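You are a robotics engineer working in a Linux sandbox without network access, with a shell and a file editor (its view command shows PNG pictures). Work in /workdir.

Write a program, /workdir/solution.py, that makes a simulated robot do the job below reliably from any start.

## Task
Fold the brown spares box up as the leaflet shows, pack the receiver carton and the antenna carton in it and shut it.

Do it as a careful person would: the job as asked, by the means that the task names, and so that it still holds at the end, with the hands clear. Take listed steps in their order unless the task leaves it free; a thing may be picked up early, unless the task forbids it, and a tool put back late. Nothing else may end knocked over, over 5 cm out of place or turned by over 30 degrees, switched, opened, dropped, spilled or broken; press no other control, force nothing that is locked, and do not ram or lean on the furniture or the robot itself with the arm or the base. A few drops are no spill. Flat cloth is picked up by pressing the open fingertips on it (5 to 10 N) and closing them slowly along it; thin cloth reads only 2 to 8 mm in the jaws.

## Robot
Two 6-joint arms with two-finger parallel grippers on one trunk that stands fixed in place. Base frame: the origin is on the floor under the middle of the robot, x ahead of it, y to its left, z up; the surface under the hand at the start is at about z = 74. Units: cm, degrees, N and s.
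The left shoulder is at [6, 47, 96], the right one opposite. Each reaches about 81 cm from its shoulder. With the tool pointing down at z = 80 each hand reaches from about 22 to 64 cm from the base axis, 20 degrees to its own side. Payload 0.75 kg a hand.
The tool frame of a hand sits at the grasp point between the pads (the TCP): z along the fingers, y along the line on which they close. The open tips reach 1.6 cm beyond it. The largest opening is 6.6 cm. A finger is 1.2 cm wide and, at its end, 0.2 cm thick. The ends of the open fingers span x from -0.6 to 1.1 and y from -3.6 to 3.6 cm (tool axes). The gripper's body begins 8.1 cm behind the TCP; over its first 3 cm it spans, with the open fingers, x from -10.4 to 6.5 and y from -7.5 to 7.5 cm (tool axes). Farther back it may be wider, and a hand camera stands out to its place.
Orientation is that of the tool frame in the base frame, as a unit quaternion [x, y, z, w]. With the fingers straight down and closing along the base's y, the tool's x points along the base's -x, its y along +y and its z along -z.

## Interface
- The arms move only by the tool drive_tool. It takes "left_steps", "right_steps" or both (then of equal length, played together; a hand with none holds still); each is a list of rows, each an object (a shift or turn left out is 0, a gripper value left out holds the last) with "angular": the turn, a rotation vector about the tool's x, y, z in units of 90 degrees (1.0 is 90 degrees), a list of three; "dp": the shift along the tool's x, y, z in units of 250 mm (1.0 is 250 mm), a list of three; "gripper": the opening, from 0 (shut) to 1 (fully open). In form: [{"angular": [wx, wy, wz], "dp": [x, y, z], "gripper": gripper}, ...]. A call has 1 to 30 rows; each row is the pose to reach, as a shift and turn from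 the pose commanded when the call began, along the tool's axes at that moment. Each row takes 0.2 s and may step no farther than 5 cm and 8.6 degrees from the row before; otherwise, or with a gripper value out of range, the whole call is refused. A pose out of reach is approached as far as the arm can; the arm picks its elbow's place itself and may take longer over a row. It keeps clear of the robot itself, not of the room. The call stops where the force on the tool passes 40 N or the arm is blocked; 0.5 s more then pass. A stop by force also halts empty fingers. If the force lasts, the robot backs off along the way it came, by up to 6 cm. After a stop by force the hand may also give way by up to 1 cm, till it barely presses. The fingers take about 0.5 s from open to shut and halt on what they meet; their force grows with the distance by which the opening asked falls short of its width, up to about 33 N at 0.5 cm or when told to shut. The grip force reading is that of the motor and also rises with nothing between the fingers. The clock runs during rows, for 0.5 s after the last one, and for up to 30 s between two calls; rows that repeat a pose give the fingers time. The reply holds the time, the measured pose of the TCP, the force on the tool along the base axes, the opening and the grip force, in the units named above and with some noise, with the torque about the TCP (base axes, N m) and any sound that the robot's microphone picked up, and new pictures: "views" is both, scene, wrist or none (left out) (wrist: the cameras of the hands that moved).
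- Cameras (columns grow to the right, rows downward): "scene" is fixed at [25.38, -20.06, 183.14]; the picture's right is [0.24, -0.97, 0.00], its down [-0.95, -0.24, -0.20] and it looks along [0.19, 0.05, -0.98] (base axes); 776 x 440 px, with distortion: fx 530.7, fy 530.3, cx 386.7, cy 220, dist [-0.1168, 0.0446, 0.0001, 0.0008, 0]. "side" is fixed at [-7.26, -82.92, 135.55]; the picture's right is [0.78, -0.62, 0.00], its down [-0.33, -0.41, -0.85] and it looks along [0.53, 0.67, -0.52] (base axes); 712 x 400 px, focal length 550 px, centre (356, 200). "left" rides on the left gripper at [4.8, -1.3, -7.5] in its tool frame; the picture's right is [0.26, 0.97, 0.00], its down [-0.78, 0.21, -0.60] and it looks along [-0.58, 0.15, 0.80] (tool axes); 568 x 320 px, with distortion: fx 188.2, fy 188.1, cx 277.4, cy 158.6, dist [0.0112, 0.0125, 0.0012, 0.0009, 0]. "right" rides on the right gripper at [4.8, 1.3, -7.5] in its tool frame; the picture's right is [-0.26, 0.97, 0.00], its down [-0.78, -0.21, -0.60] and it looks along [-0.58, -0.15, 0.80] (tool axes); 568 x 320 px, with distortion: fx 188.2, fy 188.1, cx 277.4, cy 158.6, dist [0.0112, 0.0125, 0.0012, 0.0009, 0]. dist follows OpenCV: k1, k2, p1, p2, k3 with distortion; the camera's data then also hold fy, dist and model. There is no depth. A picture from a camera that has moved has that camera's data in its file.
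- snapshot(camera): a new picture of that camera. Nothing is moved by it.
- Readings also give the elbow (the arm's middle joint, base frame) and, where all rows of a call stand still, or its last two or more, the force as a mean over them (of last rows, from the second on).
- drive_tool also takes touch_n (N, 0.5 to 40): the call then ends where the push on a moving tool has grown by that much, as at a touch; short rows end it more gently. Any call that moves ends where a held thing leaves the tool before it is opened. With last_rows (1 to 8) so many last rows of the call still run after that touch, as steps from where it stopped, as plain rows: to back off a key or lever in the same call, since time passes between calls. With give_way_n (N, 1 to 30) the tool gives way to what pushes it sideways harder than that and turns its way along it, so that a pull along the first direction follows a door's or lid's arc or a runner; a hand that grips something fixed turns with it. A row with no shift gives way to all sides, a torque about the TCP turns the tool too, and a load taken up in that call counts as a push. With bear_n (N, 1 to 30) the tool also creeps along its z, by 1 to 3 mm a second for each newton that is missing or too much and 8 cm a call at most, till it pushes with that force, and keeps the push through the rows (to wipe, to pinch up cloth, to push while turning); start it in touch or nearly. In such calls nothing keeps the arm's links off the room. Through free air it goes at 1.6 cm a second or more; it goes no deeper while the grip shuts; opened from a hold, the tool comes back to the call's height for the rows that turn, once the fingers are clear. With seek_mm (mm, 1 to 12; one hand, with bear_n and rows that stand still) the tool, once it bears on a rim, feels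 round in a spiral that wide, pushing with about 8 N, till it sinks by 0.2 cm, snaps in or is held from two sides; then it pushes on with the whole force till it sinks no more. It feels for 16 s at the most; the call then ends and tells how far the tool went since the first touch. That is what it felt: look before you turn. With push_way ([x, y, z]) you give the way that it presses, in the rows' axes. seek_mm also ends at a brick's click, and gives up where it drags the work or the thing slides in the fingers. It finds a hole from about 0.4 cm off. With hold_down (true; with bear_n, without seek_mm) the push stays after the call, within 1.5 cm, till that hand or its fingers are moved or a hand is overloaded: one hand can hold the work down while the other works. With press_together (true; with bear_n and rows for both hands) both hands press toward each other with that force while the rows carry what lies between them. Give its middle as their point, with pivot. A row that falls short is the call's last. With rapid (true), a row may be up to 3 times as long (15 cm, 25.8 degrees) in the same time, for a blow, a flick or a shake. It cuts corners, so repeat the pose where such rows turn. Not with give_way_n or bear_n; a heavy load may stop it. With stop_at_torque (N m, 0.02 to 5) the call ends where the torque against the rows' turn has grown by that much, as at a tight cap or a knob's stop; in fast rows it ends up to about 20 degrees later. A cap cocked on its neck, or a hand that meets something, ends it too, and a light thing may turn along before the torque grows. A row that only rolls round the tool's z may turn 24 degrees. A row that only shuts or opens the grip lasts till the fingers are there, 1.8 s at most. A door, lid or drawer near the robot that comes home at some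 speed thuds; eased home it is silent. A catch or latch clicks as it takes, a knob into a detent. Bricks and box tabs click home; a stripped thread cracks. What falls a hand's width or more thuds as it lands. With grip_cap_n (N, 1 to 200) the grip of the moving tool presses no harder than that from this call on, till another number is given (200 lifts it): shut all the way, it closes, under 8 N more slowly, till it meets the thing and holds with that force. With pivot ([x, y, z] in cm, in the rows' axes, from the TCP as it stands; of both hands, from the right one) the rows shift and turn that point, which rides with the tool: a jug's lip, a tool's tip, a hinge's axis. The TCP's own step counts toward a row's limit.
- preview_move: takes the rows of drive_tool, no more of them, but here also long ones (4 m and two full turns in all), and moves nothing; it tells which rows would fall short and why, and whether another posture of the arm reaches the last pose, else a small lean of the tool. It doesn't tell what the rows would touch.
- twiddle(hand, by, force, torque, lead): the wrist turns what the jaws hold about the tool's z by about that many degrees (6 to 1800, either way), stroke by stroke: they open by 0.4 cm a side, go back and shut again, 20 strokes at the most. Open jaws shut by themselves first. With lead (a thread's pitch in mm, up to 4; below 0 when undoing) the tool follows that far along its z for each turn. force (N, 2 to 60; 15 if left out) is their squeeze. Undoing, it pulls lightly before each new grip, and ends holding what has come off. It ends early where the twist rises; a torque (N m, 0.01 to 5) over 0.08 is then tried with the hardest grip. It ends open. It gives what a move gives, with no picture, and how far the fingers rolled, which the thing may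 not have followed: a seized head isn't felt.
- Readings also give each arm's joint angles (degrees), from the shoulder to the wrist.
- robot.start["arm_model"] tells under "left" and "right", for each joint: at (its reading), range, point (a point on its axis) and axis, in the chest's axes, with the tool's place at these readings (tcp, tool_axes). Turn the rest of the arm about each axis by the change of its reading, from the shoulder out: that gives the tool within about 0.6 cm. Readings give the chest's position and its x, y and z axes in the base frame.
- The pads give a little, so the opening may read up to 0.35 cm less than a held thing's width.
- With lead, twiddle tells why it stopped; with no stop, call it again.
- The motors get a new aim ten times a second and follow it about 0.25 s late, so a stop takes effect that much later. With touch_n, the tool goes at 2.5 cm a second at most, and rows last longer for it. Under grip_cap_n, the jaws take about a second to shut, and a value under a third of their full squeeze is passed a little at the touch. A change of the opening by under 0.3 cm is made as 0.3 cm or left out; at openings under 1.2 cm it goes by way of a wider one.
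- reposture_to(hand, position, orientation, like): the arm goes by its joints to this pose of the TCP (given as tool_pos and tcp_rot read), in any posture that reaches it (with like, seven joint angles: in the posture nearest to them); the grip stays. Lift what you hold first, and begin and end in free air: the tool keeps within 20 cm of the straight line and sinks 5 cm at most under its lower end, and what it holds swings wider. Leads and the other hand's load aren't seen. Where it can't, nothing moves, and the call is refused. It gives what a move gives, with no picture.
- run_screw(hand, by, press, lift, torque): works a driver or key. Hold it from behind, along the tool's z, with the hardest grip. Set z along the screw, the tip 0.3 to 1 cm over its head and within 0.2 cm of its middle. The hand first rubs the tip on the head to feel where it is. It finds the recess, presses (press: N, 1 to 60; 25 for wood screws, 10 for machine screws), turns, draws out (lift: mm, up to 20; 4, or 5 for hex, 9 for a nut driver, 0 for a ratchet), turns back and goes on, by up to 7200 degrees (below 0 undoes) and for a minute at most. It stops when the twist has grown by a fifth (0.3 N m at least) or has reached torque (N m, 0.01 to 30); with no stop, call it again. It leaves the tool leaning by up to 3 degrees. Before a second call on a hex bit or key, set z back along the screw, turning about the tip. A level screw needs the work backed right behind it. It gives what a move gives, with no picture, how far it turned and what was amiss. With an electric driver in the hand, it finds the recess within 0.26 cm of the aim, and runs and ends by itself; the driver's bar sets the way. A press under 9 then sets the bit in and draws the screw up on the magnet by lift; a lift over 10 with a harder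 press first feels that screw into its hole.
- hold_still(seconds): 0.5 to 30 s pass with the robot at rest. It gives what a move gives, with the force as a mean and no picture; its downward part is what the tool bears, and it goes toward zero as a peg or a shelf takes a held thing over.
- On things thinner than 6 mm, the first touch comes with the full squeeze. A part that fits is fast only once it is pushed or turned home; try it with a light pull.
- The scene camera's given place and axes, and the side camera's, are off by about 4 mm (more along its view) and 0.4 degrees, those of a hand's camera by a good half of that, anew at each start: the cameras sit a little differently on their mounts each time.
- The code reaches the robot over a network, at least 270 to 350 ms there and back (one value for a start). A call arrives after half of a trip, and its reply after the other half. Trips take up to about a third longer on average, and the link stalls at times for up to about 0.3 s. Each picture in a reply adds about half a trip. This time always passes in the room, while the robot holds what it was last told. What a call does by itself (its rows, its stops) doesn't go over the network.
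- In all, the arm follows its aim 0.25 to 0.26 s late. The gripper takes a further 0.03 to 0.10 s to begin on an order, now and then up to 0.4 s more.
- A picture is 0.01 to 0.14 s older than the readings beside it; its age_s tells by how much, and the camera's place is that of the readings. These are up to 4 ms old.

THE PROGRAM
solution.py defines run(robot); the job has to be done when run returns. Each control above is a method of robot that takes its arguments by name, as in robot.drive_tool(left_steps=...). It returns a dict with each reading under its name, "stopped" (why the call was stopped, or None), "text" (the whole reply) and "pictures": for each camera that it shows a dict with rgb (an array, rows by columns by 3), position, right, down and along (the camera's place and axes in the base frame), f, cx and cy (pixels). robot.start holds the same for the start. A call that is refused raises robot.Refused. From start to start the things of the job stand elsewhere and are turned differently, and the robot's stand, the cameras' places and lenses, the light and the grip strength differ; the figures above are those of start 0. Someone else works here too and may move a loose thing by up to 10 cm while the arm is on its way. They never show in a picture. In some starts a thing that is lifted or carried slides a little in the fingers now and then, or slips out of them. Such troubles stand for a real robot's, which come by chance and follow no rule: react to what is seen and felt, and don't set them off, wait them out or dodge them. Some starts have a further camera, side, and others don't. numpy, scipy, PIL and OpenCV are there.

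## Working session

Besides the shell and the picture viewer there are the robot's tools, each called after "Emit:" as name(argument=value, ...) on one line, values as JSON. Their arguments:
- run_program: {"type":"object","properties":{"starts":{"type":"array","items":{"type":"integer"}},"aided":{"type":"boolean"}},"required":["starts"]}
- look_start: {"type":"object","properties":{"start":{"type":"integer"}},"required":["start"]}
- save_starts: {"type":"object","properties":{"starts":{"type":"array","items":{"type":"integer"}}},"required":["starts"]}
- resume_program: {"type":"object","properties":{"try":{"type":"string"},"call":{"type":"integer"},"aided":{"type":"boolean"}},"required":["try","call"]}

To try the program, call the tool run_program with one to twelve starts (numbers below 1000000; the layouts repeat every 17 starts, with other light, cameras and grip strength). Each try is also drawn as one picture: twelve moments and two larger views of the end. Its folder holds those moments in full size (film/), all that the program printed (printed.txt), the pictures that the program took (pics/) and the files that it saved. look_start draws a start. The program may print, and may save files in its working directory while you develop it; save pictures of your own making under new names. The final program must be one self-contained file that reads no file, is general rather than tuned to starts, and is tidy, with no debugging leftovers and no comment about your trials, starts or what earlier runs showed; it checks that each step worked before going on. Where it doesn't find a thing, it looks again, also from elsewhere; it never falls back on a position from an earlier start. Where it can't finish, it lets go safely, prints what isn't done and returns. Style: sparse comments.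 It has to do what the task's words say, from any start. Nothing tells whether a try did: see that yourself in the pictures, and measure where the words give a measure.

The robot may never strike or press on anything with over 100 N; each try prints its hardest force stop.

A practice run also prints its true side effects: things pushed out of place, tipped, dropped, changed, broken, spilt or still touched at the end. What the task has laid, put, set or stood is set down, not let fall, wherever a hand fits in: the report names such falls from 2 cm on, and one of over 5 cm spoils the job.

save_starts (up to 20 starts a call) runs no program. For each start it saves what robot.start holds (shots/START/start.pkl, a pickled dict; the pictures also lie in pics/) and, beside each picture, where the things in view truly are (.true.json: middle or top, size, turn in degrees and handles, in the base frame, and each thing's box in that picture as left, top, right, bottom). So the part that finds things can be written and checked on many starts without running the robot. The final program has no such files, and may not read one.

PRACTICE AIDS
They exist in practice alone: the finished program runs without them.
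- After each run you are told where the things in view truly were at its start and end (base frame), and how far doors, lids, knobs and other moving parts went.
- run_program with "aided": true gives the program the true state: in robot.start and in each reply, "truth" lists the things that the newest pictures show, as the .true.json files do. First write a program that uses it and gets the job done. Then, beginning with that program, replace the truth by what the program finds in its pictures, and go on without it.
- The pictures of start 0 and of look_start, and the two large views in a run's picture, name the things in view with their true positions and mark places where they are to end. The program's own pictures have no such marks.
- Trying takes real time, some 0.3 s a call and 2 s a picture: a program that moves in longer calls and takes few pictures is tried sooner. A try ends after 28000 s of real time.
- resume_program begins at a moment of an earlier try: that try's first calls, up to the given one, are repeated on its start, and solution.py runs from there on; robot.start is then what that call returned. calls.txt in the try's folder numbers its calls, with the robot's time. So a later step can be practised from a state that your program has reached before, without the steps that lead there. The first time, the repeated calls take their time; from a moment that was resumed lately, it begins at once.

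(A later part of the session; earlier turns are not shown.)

```bash
cd /workdir; grep -v 'left the' runs/048_start13/dbg.txt | tail -n +4 | cut -c1-200
```

```text
[368] braced [-0.28  3.92  4.68] 3.36 0.0 | (38.9,-0.9,177) d(-0.0,-0.5,0) SN=87 SF=83 ENf=82 ENb=81 EFf=78 EFb=82 fro=37 inn=16
[370] up | (38.9,-0.9,177) d(-0.0,-0.5,0) SN=87 SF=83 ENf=90 ENb=81 EFf=91 EFb=82 fro=90 top=9 inn=26
[375] over [-0.67 -0.17  0.6 ] 4.05 5.1 | (39.0,-1.1,177) d(-0.1,-0.3,0) SN=88 SF=83 ENf=90 ENb=81 EFf=96 EFb=83 fro=90 top=52 inn=36
[378] press [-0.68  0.16  1.  ] 3.36 10.2 | (39.0,-1.7,177) d(-0.2,0.3,0) SN=86 SF=83 ENf=89 ENb=81 EFf=89 EFb=80 fro=85 top=54 inn=45
[380] press [-0.6   0.01  0.6 ] 3.3 7.8 | (38.8,-1.4,177) d(0.0,-0.0,0) SN=85 SF=85 ENf=89 ENb=79 EFf=89 EFb=80 fro=87 top=53 inn=73
[385] upright [-0.13  0.13  0.29] 4.16 0.2 | (38.8,-1.3,177) d(0.0,-0.1,0) SN=86 SF=86 ENf=89 ENb=79 EFf=89 EFb=80 fro=88 top=48 inn=95
[393] shut 0.82 [ 0.18 -8.33  0.93] 29.7 | (38.5,-1.3,177) d(0.3,-0.1,0) SN=88 SF=88 ENf=90 ENb=79 EFf=90 EFb=75 fro=90 top=58 inn=121
[401] back 3.28 2.5 | (38.5,-1.2,177) d(0.4,-0.2,0) SN=86 SF=86 ENf=89 ENb=79 EFf=89 EFb=75 fro=88 top=39 inn=101
[404] over [-0.1   0.09  0.32] 4.12 0.7 | (38.6,-2.1,177) d(0.2,0.7,0) SN=85 SF=85 ENf=87 ENb=81 EFf=88 EFb=84 fro=75 top=30 inn=82
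[406] press [-0.13  0.31  0.82] 3.53 9.5 | (38.6,-2.2,177) d(0.2,0.8,0) SN=85 SF=85 ENf=88 ENb=81 EFf=88 EFb=84 fro=76 top=21 inn=92
[408] press [-0.14  0.28  0.72] 3.57 11.1 | (38.7,-2.2,177) d(0.1,0.8,0) SN=86 SF=86 ENf=88 ENb=80 EFf=88 EFb=83 fro=76 top=25 inn=90
[413] upright [-0.16  0.04  0.15] 4.18 0.1 | (38.7,-2.2,177) d(0.1,0.8,0) SN=87 SF=87 ENf=90 ENb=79 EFf=90 EFb=80 fro=89 top=45 inn=107
[421] shut 0.82 [ 0.33 -8.4   0.85] 30.6 | (38.3,-1.2,177) d(0.6,-0.2,0) SN=88 SF=88 ENf=90 ENb=79 EFf=90 EFb=75 fro=90 top=58 inn=121
[429] back 3.28 3.1 | (38.4,-1.1,177) d(0.5,-0.3,0) SN=86 SF=86 ENf=89 ENb=79 EFf=89 EFb=74 fro=88 top=39 inn=101
[433] over [-0.1   0.06  0.31] 3.97 2.3 | (38.6,-2.2,178) d(0.2,0.8,1) SN=86 SF=85 ENf=88 ENb=79 EFf=87 EFb=84 fro=74 top=31 inn=81
[435] press [-0.11  0.32  0.76] 3.55 11.7 | (38.6,-2.2,178) d(0.2,0.8,1) SN=86 SF=86 ENf=88 ENb=78 EFf=88 EFb=81 fro=75 top=24 inn=90
[437] press [-0.11  0.29  0.71] 3.55 11.7 | (38.6,-2.2,178) d(0.2,0.8,1) SN=87 SF=87 ENf=88 ENb=78 EFf=88 EFb=81 fro=75 top=25 inn=90
[443] upright [-0.17 -0.01  0.07] 4.18 0.4 | (38.6,-2.2,178) d(0.2,0.8,1) SN=87 SF=87 ENf=90 ENb=78 EFf=90 EFb=80 fro=89 top=46 inn=108
[452] shut 0.82 [ 0.23 -8.68  0.72] 30.2 | (38.3,-0.9,177) d(0.6,-0.5,0) SN=88 SF=88 ENf=90 ENb=78 EFf=90 EFb=74 fro=90 top=59 inn=121
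[460] back 3.23 3.6 | (38.1,-1.1,177) d(0.8,-0.3,0) t1 SN=87 SF=87 ENf=89 ENb=78 EFf=89 EFb=76 fro=88 top=40 inn=106
```

```bash
cd /workdir; wc -l dev/*.py; ls runs | tail -10
```

```text
    25 dev/aid.py
    17 dev/base.py
    76 dev/bot.py
    79 dev/bot_old.py
    38 dev/cal.py
    28 dev/cal2.py
    20 dev/cart.py
    25 dev/e1.py
    31 dev/e2.py
    21 dev/e3.py
    54 dev/e4.py
    31 dev/e5.py
    14 dev/e6.py
    17 dev/e7.py
     8 dev/e8.py
    17 dev/e9.py
   102 dev/eyes.py
     9 dev/fl.py
    14 dev/fo.py
    44 dev/hand.py
   334 dev/job.py
    33 dev/kin.py
   453 dev/lib.py
    13 dev/maps.py
    17 dev/mont.py
    32 dev/ov.py
    10 dev/rect.py
    48 dev/rep.py
   188 dev/st.py
     2 dev/state.py
    10 dev/sub.py
    36 dev/t.py
     6 dev/txt.py
    21 dev/util.py
   136 dev/vis.py
  2009 total
041_start10
042_start10
043_start10
044_start10
045_start0
045_start13
046_start0
046_start13
047_start13
048_start13
```

```bash
cd /workdir; cat dev/job.py
```

```text
WORK_X, SIDES_Y, FRONT_Y, LID_Y = 38.5, -8, 1, 8
SEATS = {'receiver': 3.1, 'antenna': -2.8}
def table_edge(M):
    bare = np.mean((M.warm & (M.lum > -0.4))[:, 80:-80], 1)
    return GRID[np.argmax(bare > 0.35), 0, 0]
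def spring_back(angle): return 0.64 * angle - 8.8
def front_point(a, b, c, d=4.4):
    """A point on the outer face of the inner wall, d from its crease, with the three front creases at a, b and c."""
    P = np.array([0, -8.7, CARD / 2])
    for r, t in ((5.68, a), (0.72, a + b), (d, a + b + c), (CARD / 2, a + b + c - 90)): P += r * np.array([0, -cd(t), sd(t)])
    return P
def lid_point(a, b=0, d=16.34, c=0, r=0):
    """A point on the outer face of the lid (d along it) or its flap (r), with the back, lid and flap creases at a, b and c."""
    P = np.array([0, 8.65, CARD / 2])
    for length, t in ((5.71, a), (d, a + b), (r, a + b + c), (CARD / 2, a + b + c - 90)): P += length * np.array([0, cd(t), sd(t)])
    return P
class Job:
    def __init__(s, robot):
        s.B = Bot(robot); s.eyes = Eyes(s.B); s.L, s.R = Hand(s, 'left'), Hand(s, 'right')
        s.box = Blank(40, -12, 180); s.edge = None; s.cartons = {}
    @property
    def inner_x(s): return max(34, s.edge + 10)
    def park(s): s.L.park(); s.R.park()
    def find_blank(s):
        s.park(); v = s.eyes.take('scene')
        s.box, score = search_box(v, s.box, np.arange(0, 360, 3), 45)
        s.box, share = fit_box([v], s.box); s.edge = table_edge(Map(v))
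        tell(s, f'found {score:.2f} {share:.2f} edge {s.edge}') #D
    def look(s, tag=''):
        s.park(); view = s.eyes.take('scene')
        b, score = search_box(view, s.box, s.box.yaw + np.arange(-12, 13, 3), 12)
        s.box, share = fit_box([view], b)
        s.B.log[-1][2]['box'] = vars(s.box).copy(); tell(s, f'look {tag} {score:.2f} {share:.2f}') #D
        if share < 0.15: raise Stopped('the box is not in sight')
    def calibrate(s, every):
        s.look(); before = s.box; views = []
        poses = [(jaw, x, y, *tilt) for jaw, x, y in ((TO_FRONT, 0, 10), (AHEAD, 4, 12), (TO_LID, 0, 4)) for tilt in ((-22, 0, 10), (22, -22, 15), (0, 25, 12))]
        for H in (s.R, s.L):
            for jaw, x, y, ax, ay, z in poses[::every]:
                for shift in range(0, 33, 2):
                    p, R, o = H.at((x, y - 12 * (H is s.L), z), lean(ax, ay - 15 * (H is s.L), jaw), grip=OPEN)
                    p[:2] += shift * unit(SH[H.h][:2] + [20, 0] - p[:2]); p[0] = max(p[0], 31)
                    if s.B.reaches(H.h, p, R):
                        H.travel(p, R, o, z=90); views.append(s.eyes.take(H.h)); break
            H.park()
        s.look()
        if np.linalg.norm(s.box.c - before.c) > 0.5: raise Stopped('the box was moved')
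        s.box = s.eyes.calibrate([s.eyes.take('scene')] + views, s.box)
        tell(s, 'calibrated') #D
    def find_carton(s, name):
        s.park(); c, score = search_carton(s.eyes.take('scene'), name)
        dbg(f'[{len(s.B.log) - 1}] scene {name} {c.x:.1f} {c.y:.1f} {c.yaw} {score:.2f}') #D
        if score < 0.55: raise Stopped(f'the {name} carton is not in sight')
        s.cartons[name] = c
    def fetch(s, name):
        """Takes a carton by its long sides with the left hand; returns that hand in the carton's frame."""
        R = lean(0, 0); width = CARTONS[name][1]
        if name not in s.cartons: s.find_carton(name)
        for _ in range(5):
            c = s.cartons[name]; c.yaw = (c.yaw - 90) % 180 + 90; H = s.L.on(c)
            if not H.reaches((0, 0, 0), R):
                s.draw_near(c); s.find_carton(name); continue
            H.travel(*H.at((3.5, 0, 9), R, grip=OPEN))
            seen, score = search_carton(s.eyes.take(H.h), name, c)
            t = true_state(s.B.last)[2].get(name + ' carton'); dbg(f'[{len(s.B.log) - 1}] hover {name} {seen.x:.1f} {seen.y:.1f} {seen.yaw} {score:.2f}', t and (t['centre'], t['yaw'] % 180)) #D
            if score < 0.45:
                s.find_carton(name); continue
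            s.cartons[name] = seen; seen.yaw = (seen.yaw - c.yaw + 90) % 180 - 90 + c.yaw
            if np.linalg.norm(seen.c - c.c) < 2 and abs(seen.yaw - c.yaw) < 20: break
        else: raise Stopped(f'the {name} carton does not stay put')
        H = s.L.on(seen)
        H.go(H.at((0, 0, 5), R), H.at((0, 0, 2.5), R), v=2, hold=2, free=True)
        H.go(H.at((0, 0, 0.45), R), v=0.7, hold=2)
        H.go(H.at((0, 0, 0.45), R, grip=0), hold=5, grip_cap_n=15)
        peek(s, H.h, f'gripped {H.w} {H.squeeze} {H.tip()}') #D
        if abs(H.w - width) > 0.6: raise Stopped(f'the {name} carton is not in the jaws')
        H.go(H.at((0, 0, 2.6), R), v=1, hold=1, carry=True, free=True)
        return H
    def draw_near(s, c):
        """Slides a carton that is too far to be gripped toward the robot."""
        here = Blank(c.x, c.y, 180); H = s.L.on(here); way = here.R.T @ unit((SH[H.h] - c.c)[:2].tolist() + [0])
        R = lean(*(40 * way[:2]))
        H.hold((0, 0, THICK), R, 0, 5); P = H.tip()
        H.go(H.at(P + 9 * X, R, F=-5 * Z), v=1, hold=2, free=True); H.lift()
    def set_down(s, H, name, floor):
        R = lean(0, 0); P = np.array([0, 0, floor + 0.45])
        H.go(H.at(P + 0.8 * Z, R), v=1, hold=2, free=True, carry=True)
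        H.go(H.at(P - 0.15 * Z, R), v=0.4, hold=1, carry=True)
        peek(s, H.h, f'down {H.w} {H.squeeze} {H.tip()}') #D
        H.go(H.at(P, R, grip=CARTONS[name][1] + 0.7), hold=3)
        H.go(H.at(P + 2 * Z, R), v=0.7, grip_cap_n=200); H.go(H.at(P + 9 * Z, R), v=2, hold=1, free=True)
        s.cartons[name] = H.thing
    def put_aside(s, name, y):
        c = s.fetch(name).thing; R = lean(0, 0); x = max(30, s.edge + 9); H = s.L.on(Blank(x, y, 180))
        H.go(s.L.on(Blank(x, c.y, c.yaw)).at((0, 0, 2.6), R), H.at((0, 0, 2.6), R), v=2.5, carry=True)
        s.set_down(H, name, 0)
    def slide(s, x, y):
        H = s.R; R = lean(0, 10)
        for _ in range(3):
            if np.hypot(s.box.x - x, s.box.y - y) < 1.2: break
            H.hold((0, 3, CARD), R, 1.5, 8)
            P = H.tip(); s.box.x, s.box.y = x, y
            for _ in range(2): H.go(H.at(P, R, F=-8 * Z), v=1.2, hold=2, free=True)
            s.look('slid')
    def place_box(s, x, y):
        s.slide(x, y)
        if abs(s.box.yaw % 360 - 180) > 5: s.square(x, y); s.slide(x, y)
    def square(s, x, y):
        walled = s.box.fold.get('front', 0) > 45
        grips = [(s.L, (0, -2 if walled else -11.5, CARD), lean(0, -25)), (s.R, (0, 24 if walled else 19, CARD), lean(0, 10))]
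        for H, P, R in grips: H.hold(P, R, 1.5, 7)
        b = s.box; steps = [Blank(b.x, b.y, a) for a in np.linspace(b.yaw % 360, 180, 8)] + [Blank(x, y, 180)]
        ways = {H.h: [H.on(b).at(H.tip(), R, F=-7 * Z, n=2) for b in steps] for H, P, R in grips}
        s.B.go(**ways, hold=2, free=True)
        for _ in range(2): s.B.go(**{h: way[-1:] for h, way in ways.items()}, hold=1, free=True)
        s.box = Blank(x, y, 180, b.fold); s.look('square')
    def pinch(s, H, edge, out, jaws, span, top=42):
        """Starts a crease: grips the panel between its edge and the card beyond the crease, and rolls it up."""
        out = np.array([*out, 0.]); axis = np.cross(out, Z); w = min(span + 0.9, OPEN)
        start = np.array([*edge, CARD]) - (w - 0.3) * out; N = -19 * Z - 4 * out
        ori = lambda a: rot(axis, a - np.degrees(0.33 / w)) @ lean(0, 0, jaw)
        for jaw in jaws:
            if all(H.reaches(start + 3 * out, ori(a), 0) for a in (0, top)): break
        k = np.sign(np.dot(out[:2], jaw))
        H.travel(*H.at(start + 7 * Z, ori(0), -k, grip=w))
        peek(s, H.h, f'hover {jaw}') #D
        H.land(start, ori(0), -k, 19); P = H.tip(-k)
        H.go(H.at(P, ori(0), -k, w - 0.35, grip=w - 1.05, F=N), hold=4, grip_cap_n=11)
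        log = [P - start, H.w, H.squeeze] #D
        for a in np.arange(6, top + 1, 6):
            P[2] = H.tip(-k)[2]
            H.go(H.at(P, ori(a), -k, H.w, grip=w - 1.4 if a == 30 else None, F=N), w=3, hold=1, grip_cap_n=11 if a < 24 else 8)
            log.append((H.w, H.squeeze)) #D
            if H.squeeze < 1.5: break
        peek(s, H.h, f'rolled {H.tip(-k) - start} {log}') #D
        P = H.tip(-k)
        H.go(H.at(P, ori(a), -k, F=-3 * Z, n=3), H.at(P + 0.6 * Z, ori(a), -k, grip=OPEN, n=2), hold=1)
        H.go(H.at(P + 3 * Z - out, ori(a - 10), -k), H.at(P + 7 * Z, ori(0), -k), v=1.5, grip_cap_n=200)
        if a < 36: raise Stopped('the card slipped out of the pinch')
    def side(s, u):
        s.place_box(s.inner_x if u < 0 else WORK_X, SIDES_Y)
        s.pinch(s.R, (13.85 * u, 4), (u, 0), [TO_FRONT, TO_LID], 5.7); s.box.fold['side', u] = 17; s.look('pinched')
        H = s.R; k = -u; R = lean(0, 15, TO_LID); y = 3
        s.L.hold((0, -6, CARD), lean(0, -35, TO_FRONT), force=18)
        def way(a):
            r = 5.7 if a < 90 else 4.4; drop = 1.3 * (a < 90)
            return (u * (8.15 + r * cd(a) + .15 * sd(a)), y, 0.15 + r * sd(a) - .15 * cd(a) - drop)
        H.travel(*H.at((u * 14.6, y, 7), R, k, grip=OPEN))
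        H.go(H.at((u * 14.6, y, 0.6), R, k), v=1.5, hold=2, free=True)
        H.go(H.at(way(17), R, k, F=-5 * u * X), v=.5, hold=2)
        H.go(*[H.at(way(a), R, k, F=-5 * u * X) for a in (30, 45, 60)], v=.6, hold=1)
        H.go(H.at(way(80), R, k), H.at(way(90), R, k), H.at(way(105), R, k), v=1, hold=1, free=True)
        peek(s, H.h, f'mid {H.tip(k) - way(105)}') #D
        H.go(H.at(way(120), R, k), v=1, hold=1, free=True)
        for _ in range(3): H.go(H.at(way(134), R, k), hold=2, free=True)
        s.B.call('hold_still', seconds=3)
        peek(s, H.h, f'over {H.tip(k) - way(134)}') #D
        H.go(*[H.at(way(a), R, k) for a in (120, 105, 90)], H.at((u * 10.7, y, 4.8), R, k), H.at((u * 10.7, y, 8), R, k), v=1.5)
        s.box.fold['side', u] = 74; s.look('rest')
    def start_inner(s):
        s.place_box(WORK_X - 0.5, FRONT_Y)
        s.pinch(s.L, (0, -20.6), (0, -1), [AHEAD], 5.7); s.box.fold['inner'] = 18; s.look('pinched')
    def ear(s, H, u, v, start, top):
        side = s.box.fold['side', u]; R = lean(-u * max(0, (top - 150) + (side - 85)), 40 * v, (v, 0))
        def way(a, off=0.45, t=0.9):
            r = np.interp(a, [90, 148], [5.2, 4.6])
            e = r * cd(a) + off * sd(a); n = r * sd(a) - off * cd(a)
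            return np.array([u * (8.15 + t * cd(side) - n * sd(side)), v * (8.35 + e), max(1.1, 0.15 + t * sd(side) + n * cd(side))])
        P = way(start, 2.4 if start else 3.8)
        H.travel(*H.at(P + 7 * Z, R, grip=0)); H.go(H.at(P, R), v=1.5, hold=1, free=True)
        H.go(*[H.at(way(a), R) for a in range(start, top - 10, 15)], v=1, hold=1, free=True)
        H.go(H.at(way(top), R), hold=3, free=True)
        peek(s, H.h, f'ear {H.tip() - way(top)}') #D
        H.go(*[H.at(way(a), R) for a in (145, 130, 115, 100, 85, 70)], H.at(way(70) + 6 * Z, R), v=1.5)
        s.box.fold['ear', u, v] = spring_back(top) - 5
    def ears(s, v):
        if v > 0: H = s.R; s.L.hold((0, -4, CARD), lean(0, -35))
        else: H = s.L; s.R.hold((0, 11.5, CARD), lean(0, 25))
        for u in (1, -1): s.ear(H, u, v, 0, 146)
        s.look('ears')
    def front(s):
        H = s.L; k = -1; way = front_point; R = lean(0, -50)
        s.R.hold((0, 3, CARD), lean(0, 25, TO_LID), 0, 12)
        H.travel(*H.at((0, -22, 7), R, k, grip=0)); H.go(H.at((0, -22, 0.7), R, k), v=1.5, hold=2, free=True)
        H.go(H.at((0, -19.3, 0.7), R, k), *[H.at(way(*a), R, k) for a in ((15, 3, 20), (30, 4, 22), (45, 5, 23), (65, 6, 24), (82, 6, 24))], v=.8, hold=1, free=True)
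        peek(s, H.h, 'up') #D
        H.go(*[H.at(way(*a), R, k) for a in ((65, 3, 18), (45, 0, 14), (30, 0, 14))], v=1.5, hold=1, free=True)
        s.R.lift(8)
        peek(s, H.h, 'rest') #D
        s.brace(); s.roll()
        s.box.fold.update({k: 90 for k in s.box.fold}, front=90, top=81, inner=99); s.box.fold.update({('ear', u, 1): 75 for u in (1, -1)})
        s.look('tray')
    def brace(s):
        H = s.R; R = lean(0, 60, TO_FRONT); P = np.array([0, 4.2, 6.0])
        H.travel(*H.at(P + 5 * Z, R, grip=OPEN)); H.go(H.at(P + 1.5 * Z, R), v=1, hold=2, free=True)
        for z, w, f in ((5.6, 6.6, 3), (5.2, 6.6, 6), (4.9, 5.8, 7), (4.6, 5.0, 8), (4.3, 4.2, 10), (4.3, 3.6, 14)):
            H.go(H.at((0, 4.2, z), R, grip=w, F=-f * Z, n=3), hold=2)
        peek(s, H.h, f'braced {H.tip()} {H.w} {H.squeeze}') #D
    def straddle(s, b, c, d, tilt, **more):
        """The left hand's pose with one fingertip on the inner wall and the other outside the upright front wall."""
        P = front_point(89.5, b, c, d)
        return s.L.at(P, lean(0, -tilt), -1, grip=min((P[1] + 9.0) / cd(tilt), 6), **more)
    def roll(s):
        H = s.L; k = -1; way = front_point; R = lean(0, -42); since = len(s.B.sounds)
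        H.go(H.at(way(42, 0, 14, 2.8), R, k, grip=0), H.at(way(55, 3, 18, 2.8), R, k, grip=0), H.at(way(62, 4, 20, 2.8), R, k, grip=6, n=8), *[H.at(way(*a, 2.8), R, k, grip=6) for a in ((75, 6, 24), (89, 9, 28))], v=.8, hold=1, free=True)
        peek(s, H.h, 'up') #D
        H.go(H.at(way(90, 25, 36, 2.8), R, k, grip=6, n=6), hold=1)
        upright = [(88, 42, 2.2, 35), (88, 45, 3.4, 15), (88, 48, 4.4, 3), (88, 55, 5, 0)]
        for _ in range(3):
            for pose in (50, 40, 2.8, 42), (60, 45, 1.8, 50):
                H.go(s.straddle(*pose, n=6), hold=1)
            peek(s, H.h, f'over {H.tip(k) - way(90, 60, 45, 1.8)} {H.w} {H.squeeze}') #D
            for f in (6, 14):
                H.go(s.straddle(90, 35, 1.1, 55, F=-f * Z, n=6), hold=2)
                peek(s, H.h, f'press {H.tip(k) - way(90, 90, 35, 1.1)} {H.w} {H.squeeze}') #D
            for pose in upright: H.go(s.straddle(*pose, n=6), hold=1)
            peek(s, H.h, f'upright {H.tip(k) - way(90, 88, 55, 5)} {H.w} {H.squeeze}') #D
            for w in (3.6, 2.9, 2.2, 1.5, 0.9, 0):
                H.go(H.at((0, -8.85 + max(w, 1) / 2, 1.3), lean(0, 0), grip=w, n=2), hold=2)
            peek(s, H.h, f'shut {H.w} {H.tip()} {H.squeeze}') #D
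            clicked = s.B.heard('click', since)
            for w in (2, 3): H.go(H.at((0, -8.9 + w / 2 - 0.3 * clicked, 1.5), lean(0, 0), grip=w, n=2), hold=1)
            if clicked: return H.lift(8)
            for pose in upright[::-1]: H.go(s.straddle(*pose, n=5))
            peek(s, H.h, f'back {H.w} {H.squeeze}') #D
        raise Stopped('the tabs did not click')
    def steady(s): s.L.hold((0, -8.3, 6.0), lean(0, -45), 0, 10)
    def square_ears(s):
        s.steady()
        for u in (1, -1): s.ear(s.R, u, 1, 60, 162)
        s.look('ears')
    def start_flap(s):
        s.place_box(s.inner_x, LID_Y)
        s.pinch(s.R, (0, 35.6), (0, 1), [AHEAD], 4.9); s.box.fold['flap'] = 20; s.look('pinched')
    def back(s):
        H = s.R; R = lean(0, 50); k = 1; way = lid_point; s.steady()
        H.travel(*H.at((0, 37, 7), R, k, grip=0)); H.go(H.at((0, 37, 0.7), R, k), v=1.5, hold=2, free=True)
        H.go(H.at((0, 34, 0.7), R, k), *[H.at(way(a, 3, c=22, r=3), R, k) for a in (8, 16, 24, 32)], v=1.2, hold=1, free=True)
        H.go(*[H.at(way(a, 3, c=22, r=3), R, k) for a in range(40, 97, 8)], v=2, hold=1, free=True)
        peek(s, 'scene', 'up'); peek(s, 'left', 'up') #D
        H.go(*[H.at(way(a, 3, c=22, r=3), R, k) for a in range(88, 23, -8)], v=2.5, hold=1, free=True)
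        P = H.tip(k); H.go(H.at(P + 5 * Y, R, k), H.at(P + 5 * Y + 12 * Z, R, k))
        peek(s, 'scene', 'rest') #D
        R = lean(0, 0); inside = lambda a: way(a, 0, 8) + 0.3 * Z
        H.go(H.at(inside(45) + 14 * Z, R), H.at(inside(45) + 4 * Z, R), *[H.at(inside(a), R) for a in (45, 30, 15, 6)], v=2, hold=1, free=True)
        H.land(inside(0), R, force=6); H.lift(12); s.look('flat')
    def over(s, key, hinge, out, jaw, top, tilt, span=4.9):
        H = s.R; out = np.array([*out, 0.]); k = np.sign(np.dot(out[:2], jaw)); R = lean(0, tilt, jaw); hinge = np.array([*hinge, 0.15])
        def way(a):
            r = span if a < 90 else span - 1.1
            return hinge + (r * cd(a) + .15 * sd(a)) * out + (r * sd(a) - .15 * cd(a) - 1.1 * (a < 90) + 0.3 * (a < 20)) * Z
        P = hinge + (span + 0.8) * out
        H.travel(*H.at(P + 7 * Z, R, k, grip=OPEN))
        H.go(H.at(P + 0.45 * Z, R, k), v=1.5, hold=2, free=True)
        H.go(H.at(way(17), R, k, F=-5 * out), v=.5, hold=2)
        H.go(*[H.at(way(a), R, k, F=-5 * out) for a in (30, 45, 60)], v=.6, hold=1)
        H.go(*[H.at(way(a), R, k) for a in np.arange(80, top - 4, 12)], v=1, hold=1, free=True)
        for _ in range(2): H.go(H.at(way(top), R, k), hold=2, free=True)
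        peek(s, H.h, f'over {H.tip(k) - way(top)}') #D
        H.go(*[H.at(way(a), R, k) for a in np.arange(top - 15, spring_back(top) - 16, -15)], v=1.5)
        H.go(H.at(H.tip(k) + 0.7 * out, R, k), H.at(H.tip(k) + 0.7 * out + 5 * Z, R, k), v=1.5); s.box.fold[key] = spring_back(top) - 3
        peek(s, H.h, 'rest') #D
    def hold_lid(s): s.L.hold((0, 16.5, CARD), lean(0, -31, TO_FRONT), force=18)
    def wing(s, u):
        s.place_box(s.inner_x if u < 0 else WORK_X, LID_Y)
        s.pinch(s.R, (12.6 * u, 24), (u, 0), [TO_FRONT, TO_LID][::-u], 4.9); s.box.fold['wing', u] = 20; s.look('pinched')
        s.hold_lid(); s.over(('wing', u), (7.7 * u, 24), (u, 0), TO_LID, 161, 15); s.look('wing')
    def flap(s):
        s.hold_lid(); s.over('flap', (0, 30.7), (0, 1), AHEAD, 105, 0); s.look('flap')
    def pack(s, name):
        s.fetch(name); R = lean(0, 0); H = s.L
        H.go(H.at((0, -15, 2.6), R), v=2.5, carry=True, hold=1)
        peek(s, H.h, f'carried {H.w}') #D
        H.go(H.at((0, -15, 7.6), R), H.at((0, SEATS[name], 7.6), R), v=2, carry=True, hold=1, free=True)
        s.set_down(H.on(Blank(*s.box.W(0, SEATS[name], 0)[:2], s.box.yaw)), name, CARD)
        peek(s, H.h, 'packed'); t = true_state(s.B.last)[2].get(name + ' carton'); dbg('  carton', t and (s.box.R.T @ (t['centre'] - s.box.c), t['yaw'] - s.box.yaw, t['tilt'])) #D
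    def rear(s):
        H = s.R; k = 1; way = lid_point; ori = lambda t: lean(0, np.interp(t, (70, 125), (50, 25))); R = ori(0)
        s.look('packed'); s.steady()
        H.travel(*H.at((0, 36, 7), R, k, grip=0)); H.go(H.at((0, 35, 1.5), R, k), v=1.5, hold=2, free=True)
        H.go(*[H.at(way(a, 2, c=62, r=2), R, k) for a in (0, 8, 16, 24, 32)], v=1.2, hold=1, free=True)
        H.go(*[H.at(way(min(t, 90), max(t - 90, 5), c=62, r=2), ori(t), k) for t in range(40, 129, 8)], v=2, hold=2, free=True)
        peek(s, 'scene', 'up') #D
        H.go(*[H.at(way(a, b, c=56, r=2), ori(a + b), k) for a, b in ((85, 33), (78, 29), (70, 25), (62, 22), (54, 19), (46, 16), (38, 14), (30, 12))], v=2.5, hold=1, free=True)
        peek(s, 'scene', 'rest') #D
        R = lean(0, 55); H.go(H.at(way(25, 10, 16), R, k), H.at(way(28, 12, 12), R, k), v=2, hold=1, free=True)
        H.go(*[H.at(way(a, 18, 12), R, k) for a in range(40, 91, 10)], v=2, hold=1, free=True)
        H.go(H.at(way(90, 28, 10), lean(0, 45), k), H.at(way(90, 32, 5.2), lean(0, 35), k), v=1.5, hold=1, free=True)
        peek(s, 'scene', 'bent'); peek(s, 'left', 'bent') #D
    def cup(s, phi, d=5.2):
        P = lid_point(89, 91 - phi, d)
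        return s.R.at(P, lean(0, 35), 1, grip=min((8.95 - P[1]) / cd(35), OPEN))
    def tuck(s):
        L, R = s.L, s.R
        R.go(s.cup(50), s.cup(40), s.cup(28), v=.4, hold=2, free=True)
        peek(s, 'left', 'cup') #D
        L.lift(1); L.go(L.at((0, -13.5, 7.8), lean(0, -45)), v=1.5)
        R.go(s.cup(23), v=.3, hold=2, free=True)
        T = lean(0, -26); L.go(L.at((0, -13, 7.8), T), hold=2, free=True)
        peek(s, 'left', 'horn'); peek(s, 'scene', 'horn') #D
        L.go(L.at((0, -9.5, 7.2), T), v=.6, hold=1)
        L.go(L.at((0, -7.4, 6.6), T, F=2 * Y), v=.5, hold=2)
        peek(s, 'scene', f'horn {L.tip()}') #D
        R.go(s.cup(16), v=.2, hold=2)
        peek(s, 'scene', 'in') #D
        s.B.go(left=[L.at((0, -8.2, 6.6), T, n=5)], right=[s.cup(11)], v=.2, hold=2)
        L.go(L.at((0, -10, 7), T), L.at((0, -10, 14), lean(0, -15)), v=1.5)
        peek(s, 'scene', 'in'); peek(s, 'left', 'in') #D
        L.go(L.at((0, -6, 11), lean(0, -15)), hold=1, free=True); L.go(L.at((0, -6.3, 6.1), lean(0, -15), F=-3 * Z), v=.3, hold=3)
        peek(s, 'scene', f'shut {L.tip()}') #D
        R.go(R.at(R.tip() + [0, 3, 4], lean(0, 35), grip=OPEN)); R.park(); L.lift(5); L.park()
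        s.box.fold.update(back=90, lid=90, flap=90); s.look('shut')
    def steps(s):
        return [('find the blank', s.find_blank), ('learn the arms\' errors', s.calibrate, 2),
                ('put the receiver carton aside', s.put_aside, 'receiver', 53), ('put the antenna carton aside', s.put_aside, 'antenna', 43),
                ('lay the blank square', lambda: (s.look(), s.place_box(s.inner_x, SIDES_Y))), ('learn the arms\' errors', s.calibrate, 1),
                ('fold the far side up', s.side, -1), ('fold the near side up', s.side, 1), ('start the inner wall', s.start_inner),
                ('fold the back ears in', s.ears, 1), ('fold the front ears in', s.ears, -1), ('roll the front wall over', s.front),
                ('square the back ears', s.square_ears), ('start the flap', s.start_flap), ('fold the back wall up', s.back),
                ('fold the far wing in', s.wing, -1), ('fold the near wing in', s.wing, 1), ('fold the flap in', s.flap),
                ('pack the receiver carton', s.pack, 'receiver'), ('pack the antenna carton', s.pack, 'antenna'),
                ('raise the lid', s.rear), ('shut the lid', s.tuck)]
def run(robot):
    job = Job(robot); steps = job.steps()
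    first = unstash(job) #D
    try:
        for i, (what, step, *args) in enumerate(steps):
            if i < first: continue #D
            stash(job, i); dbg(f'== [{len(job.B.log) - 1}] {what}') #D
            step(*args)
            if i == LAST: break #D
    except Stopped as why: print('Not done:', what, '-', str(why)[:200])
    finally:
        job.B.save() #D
```

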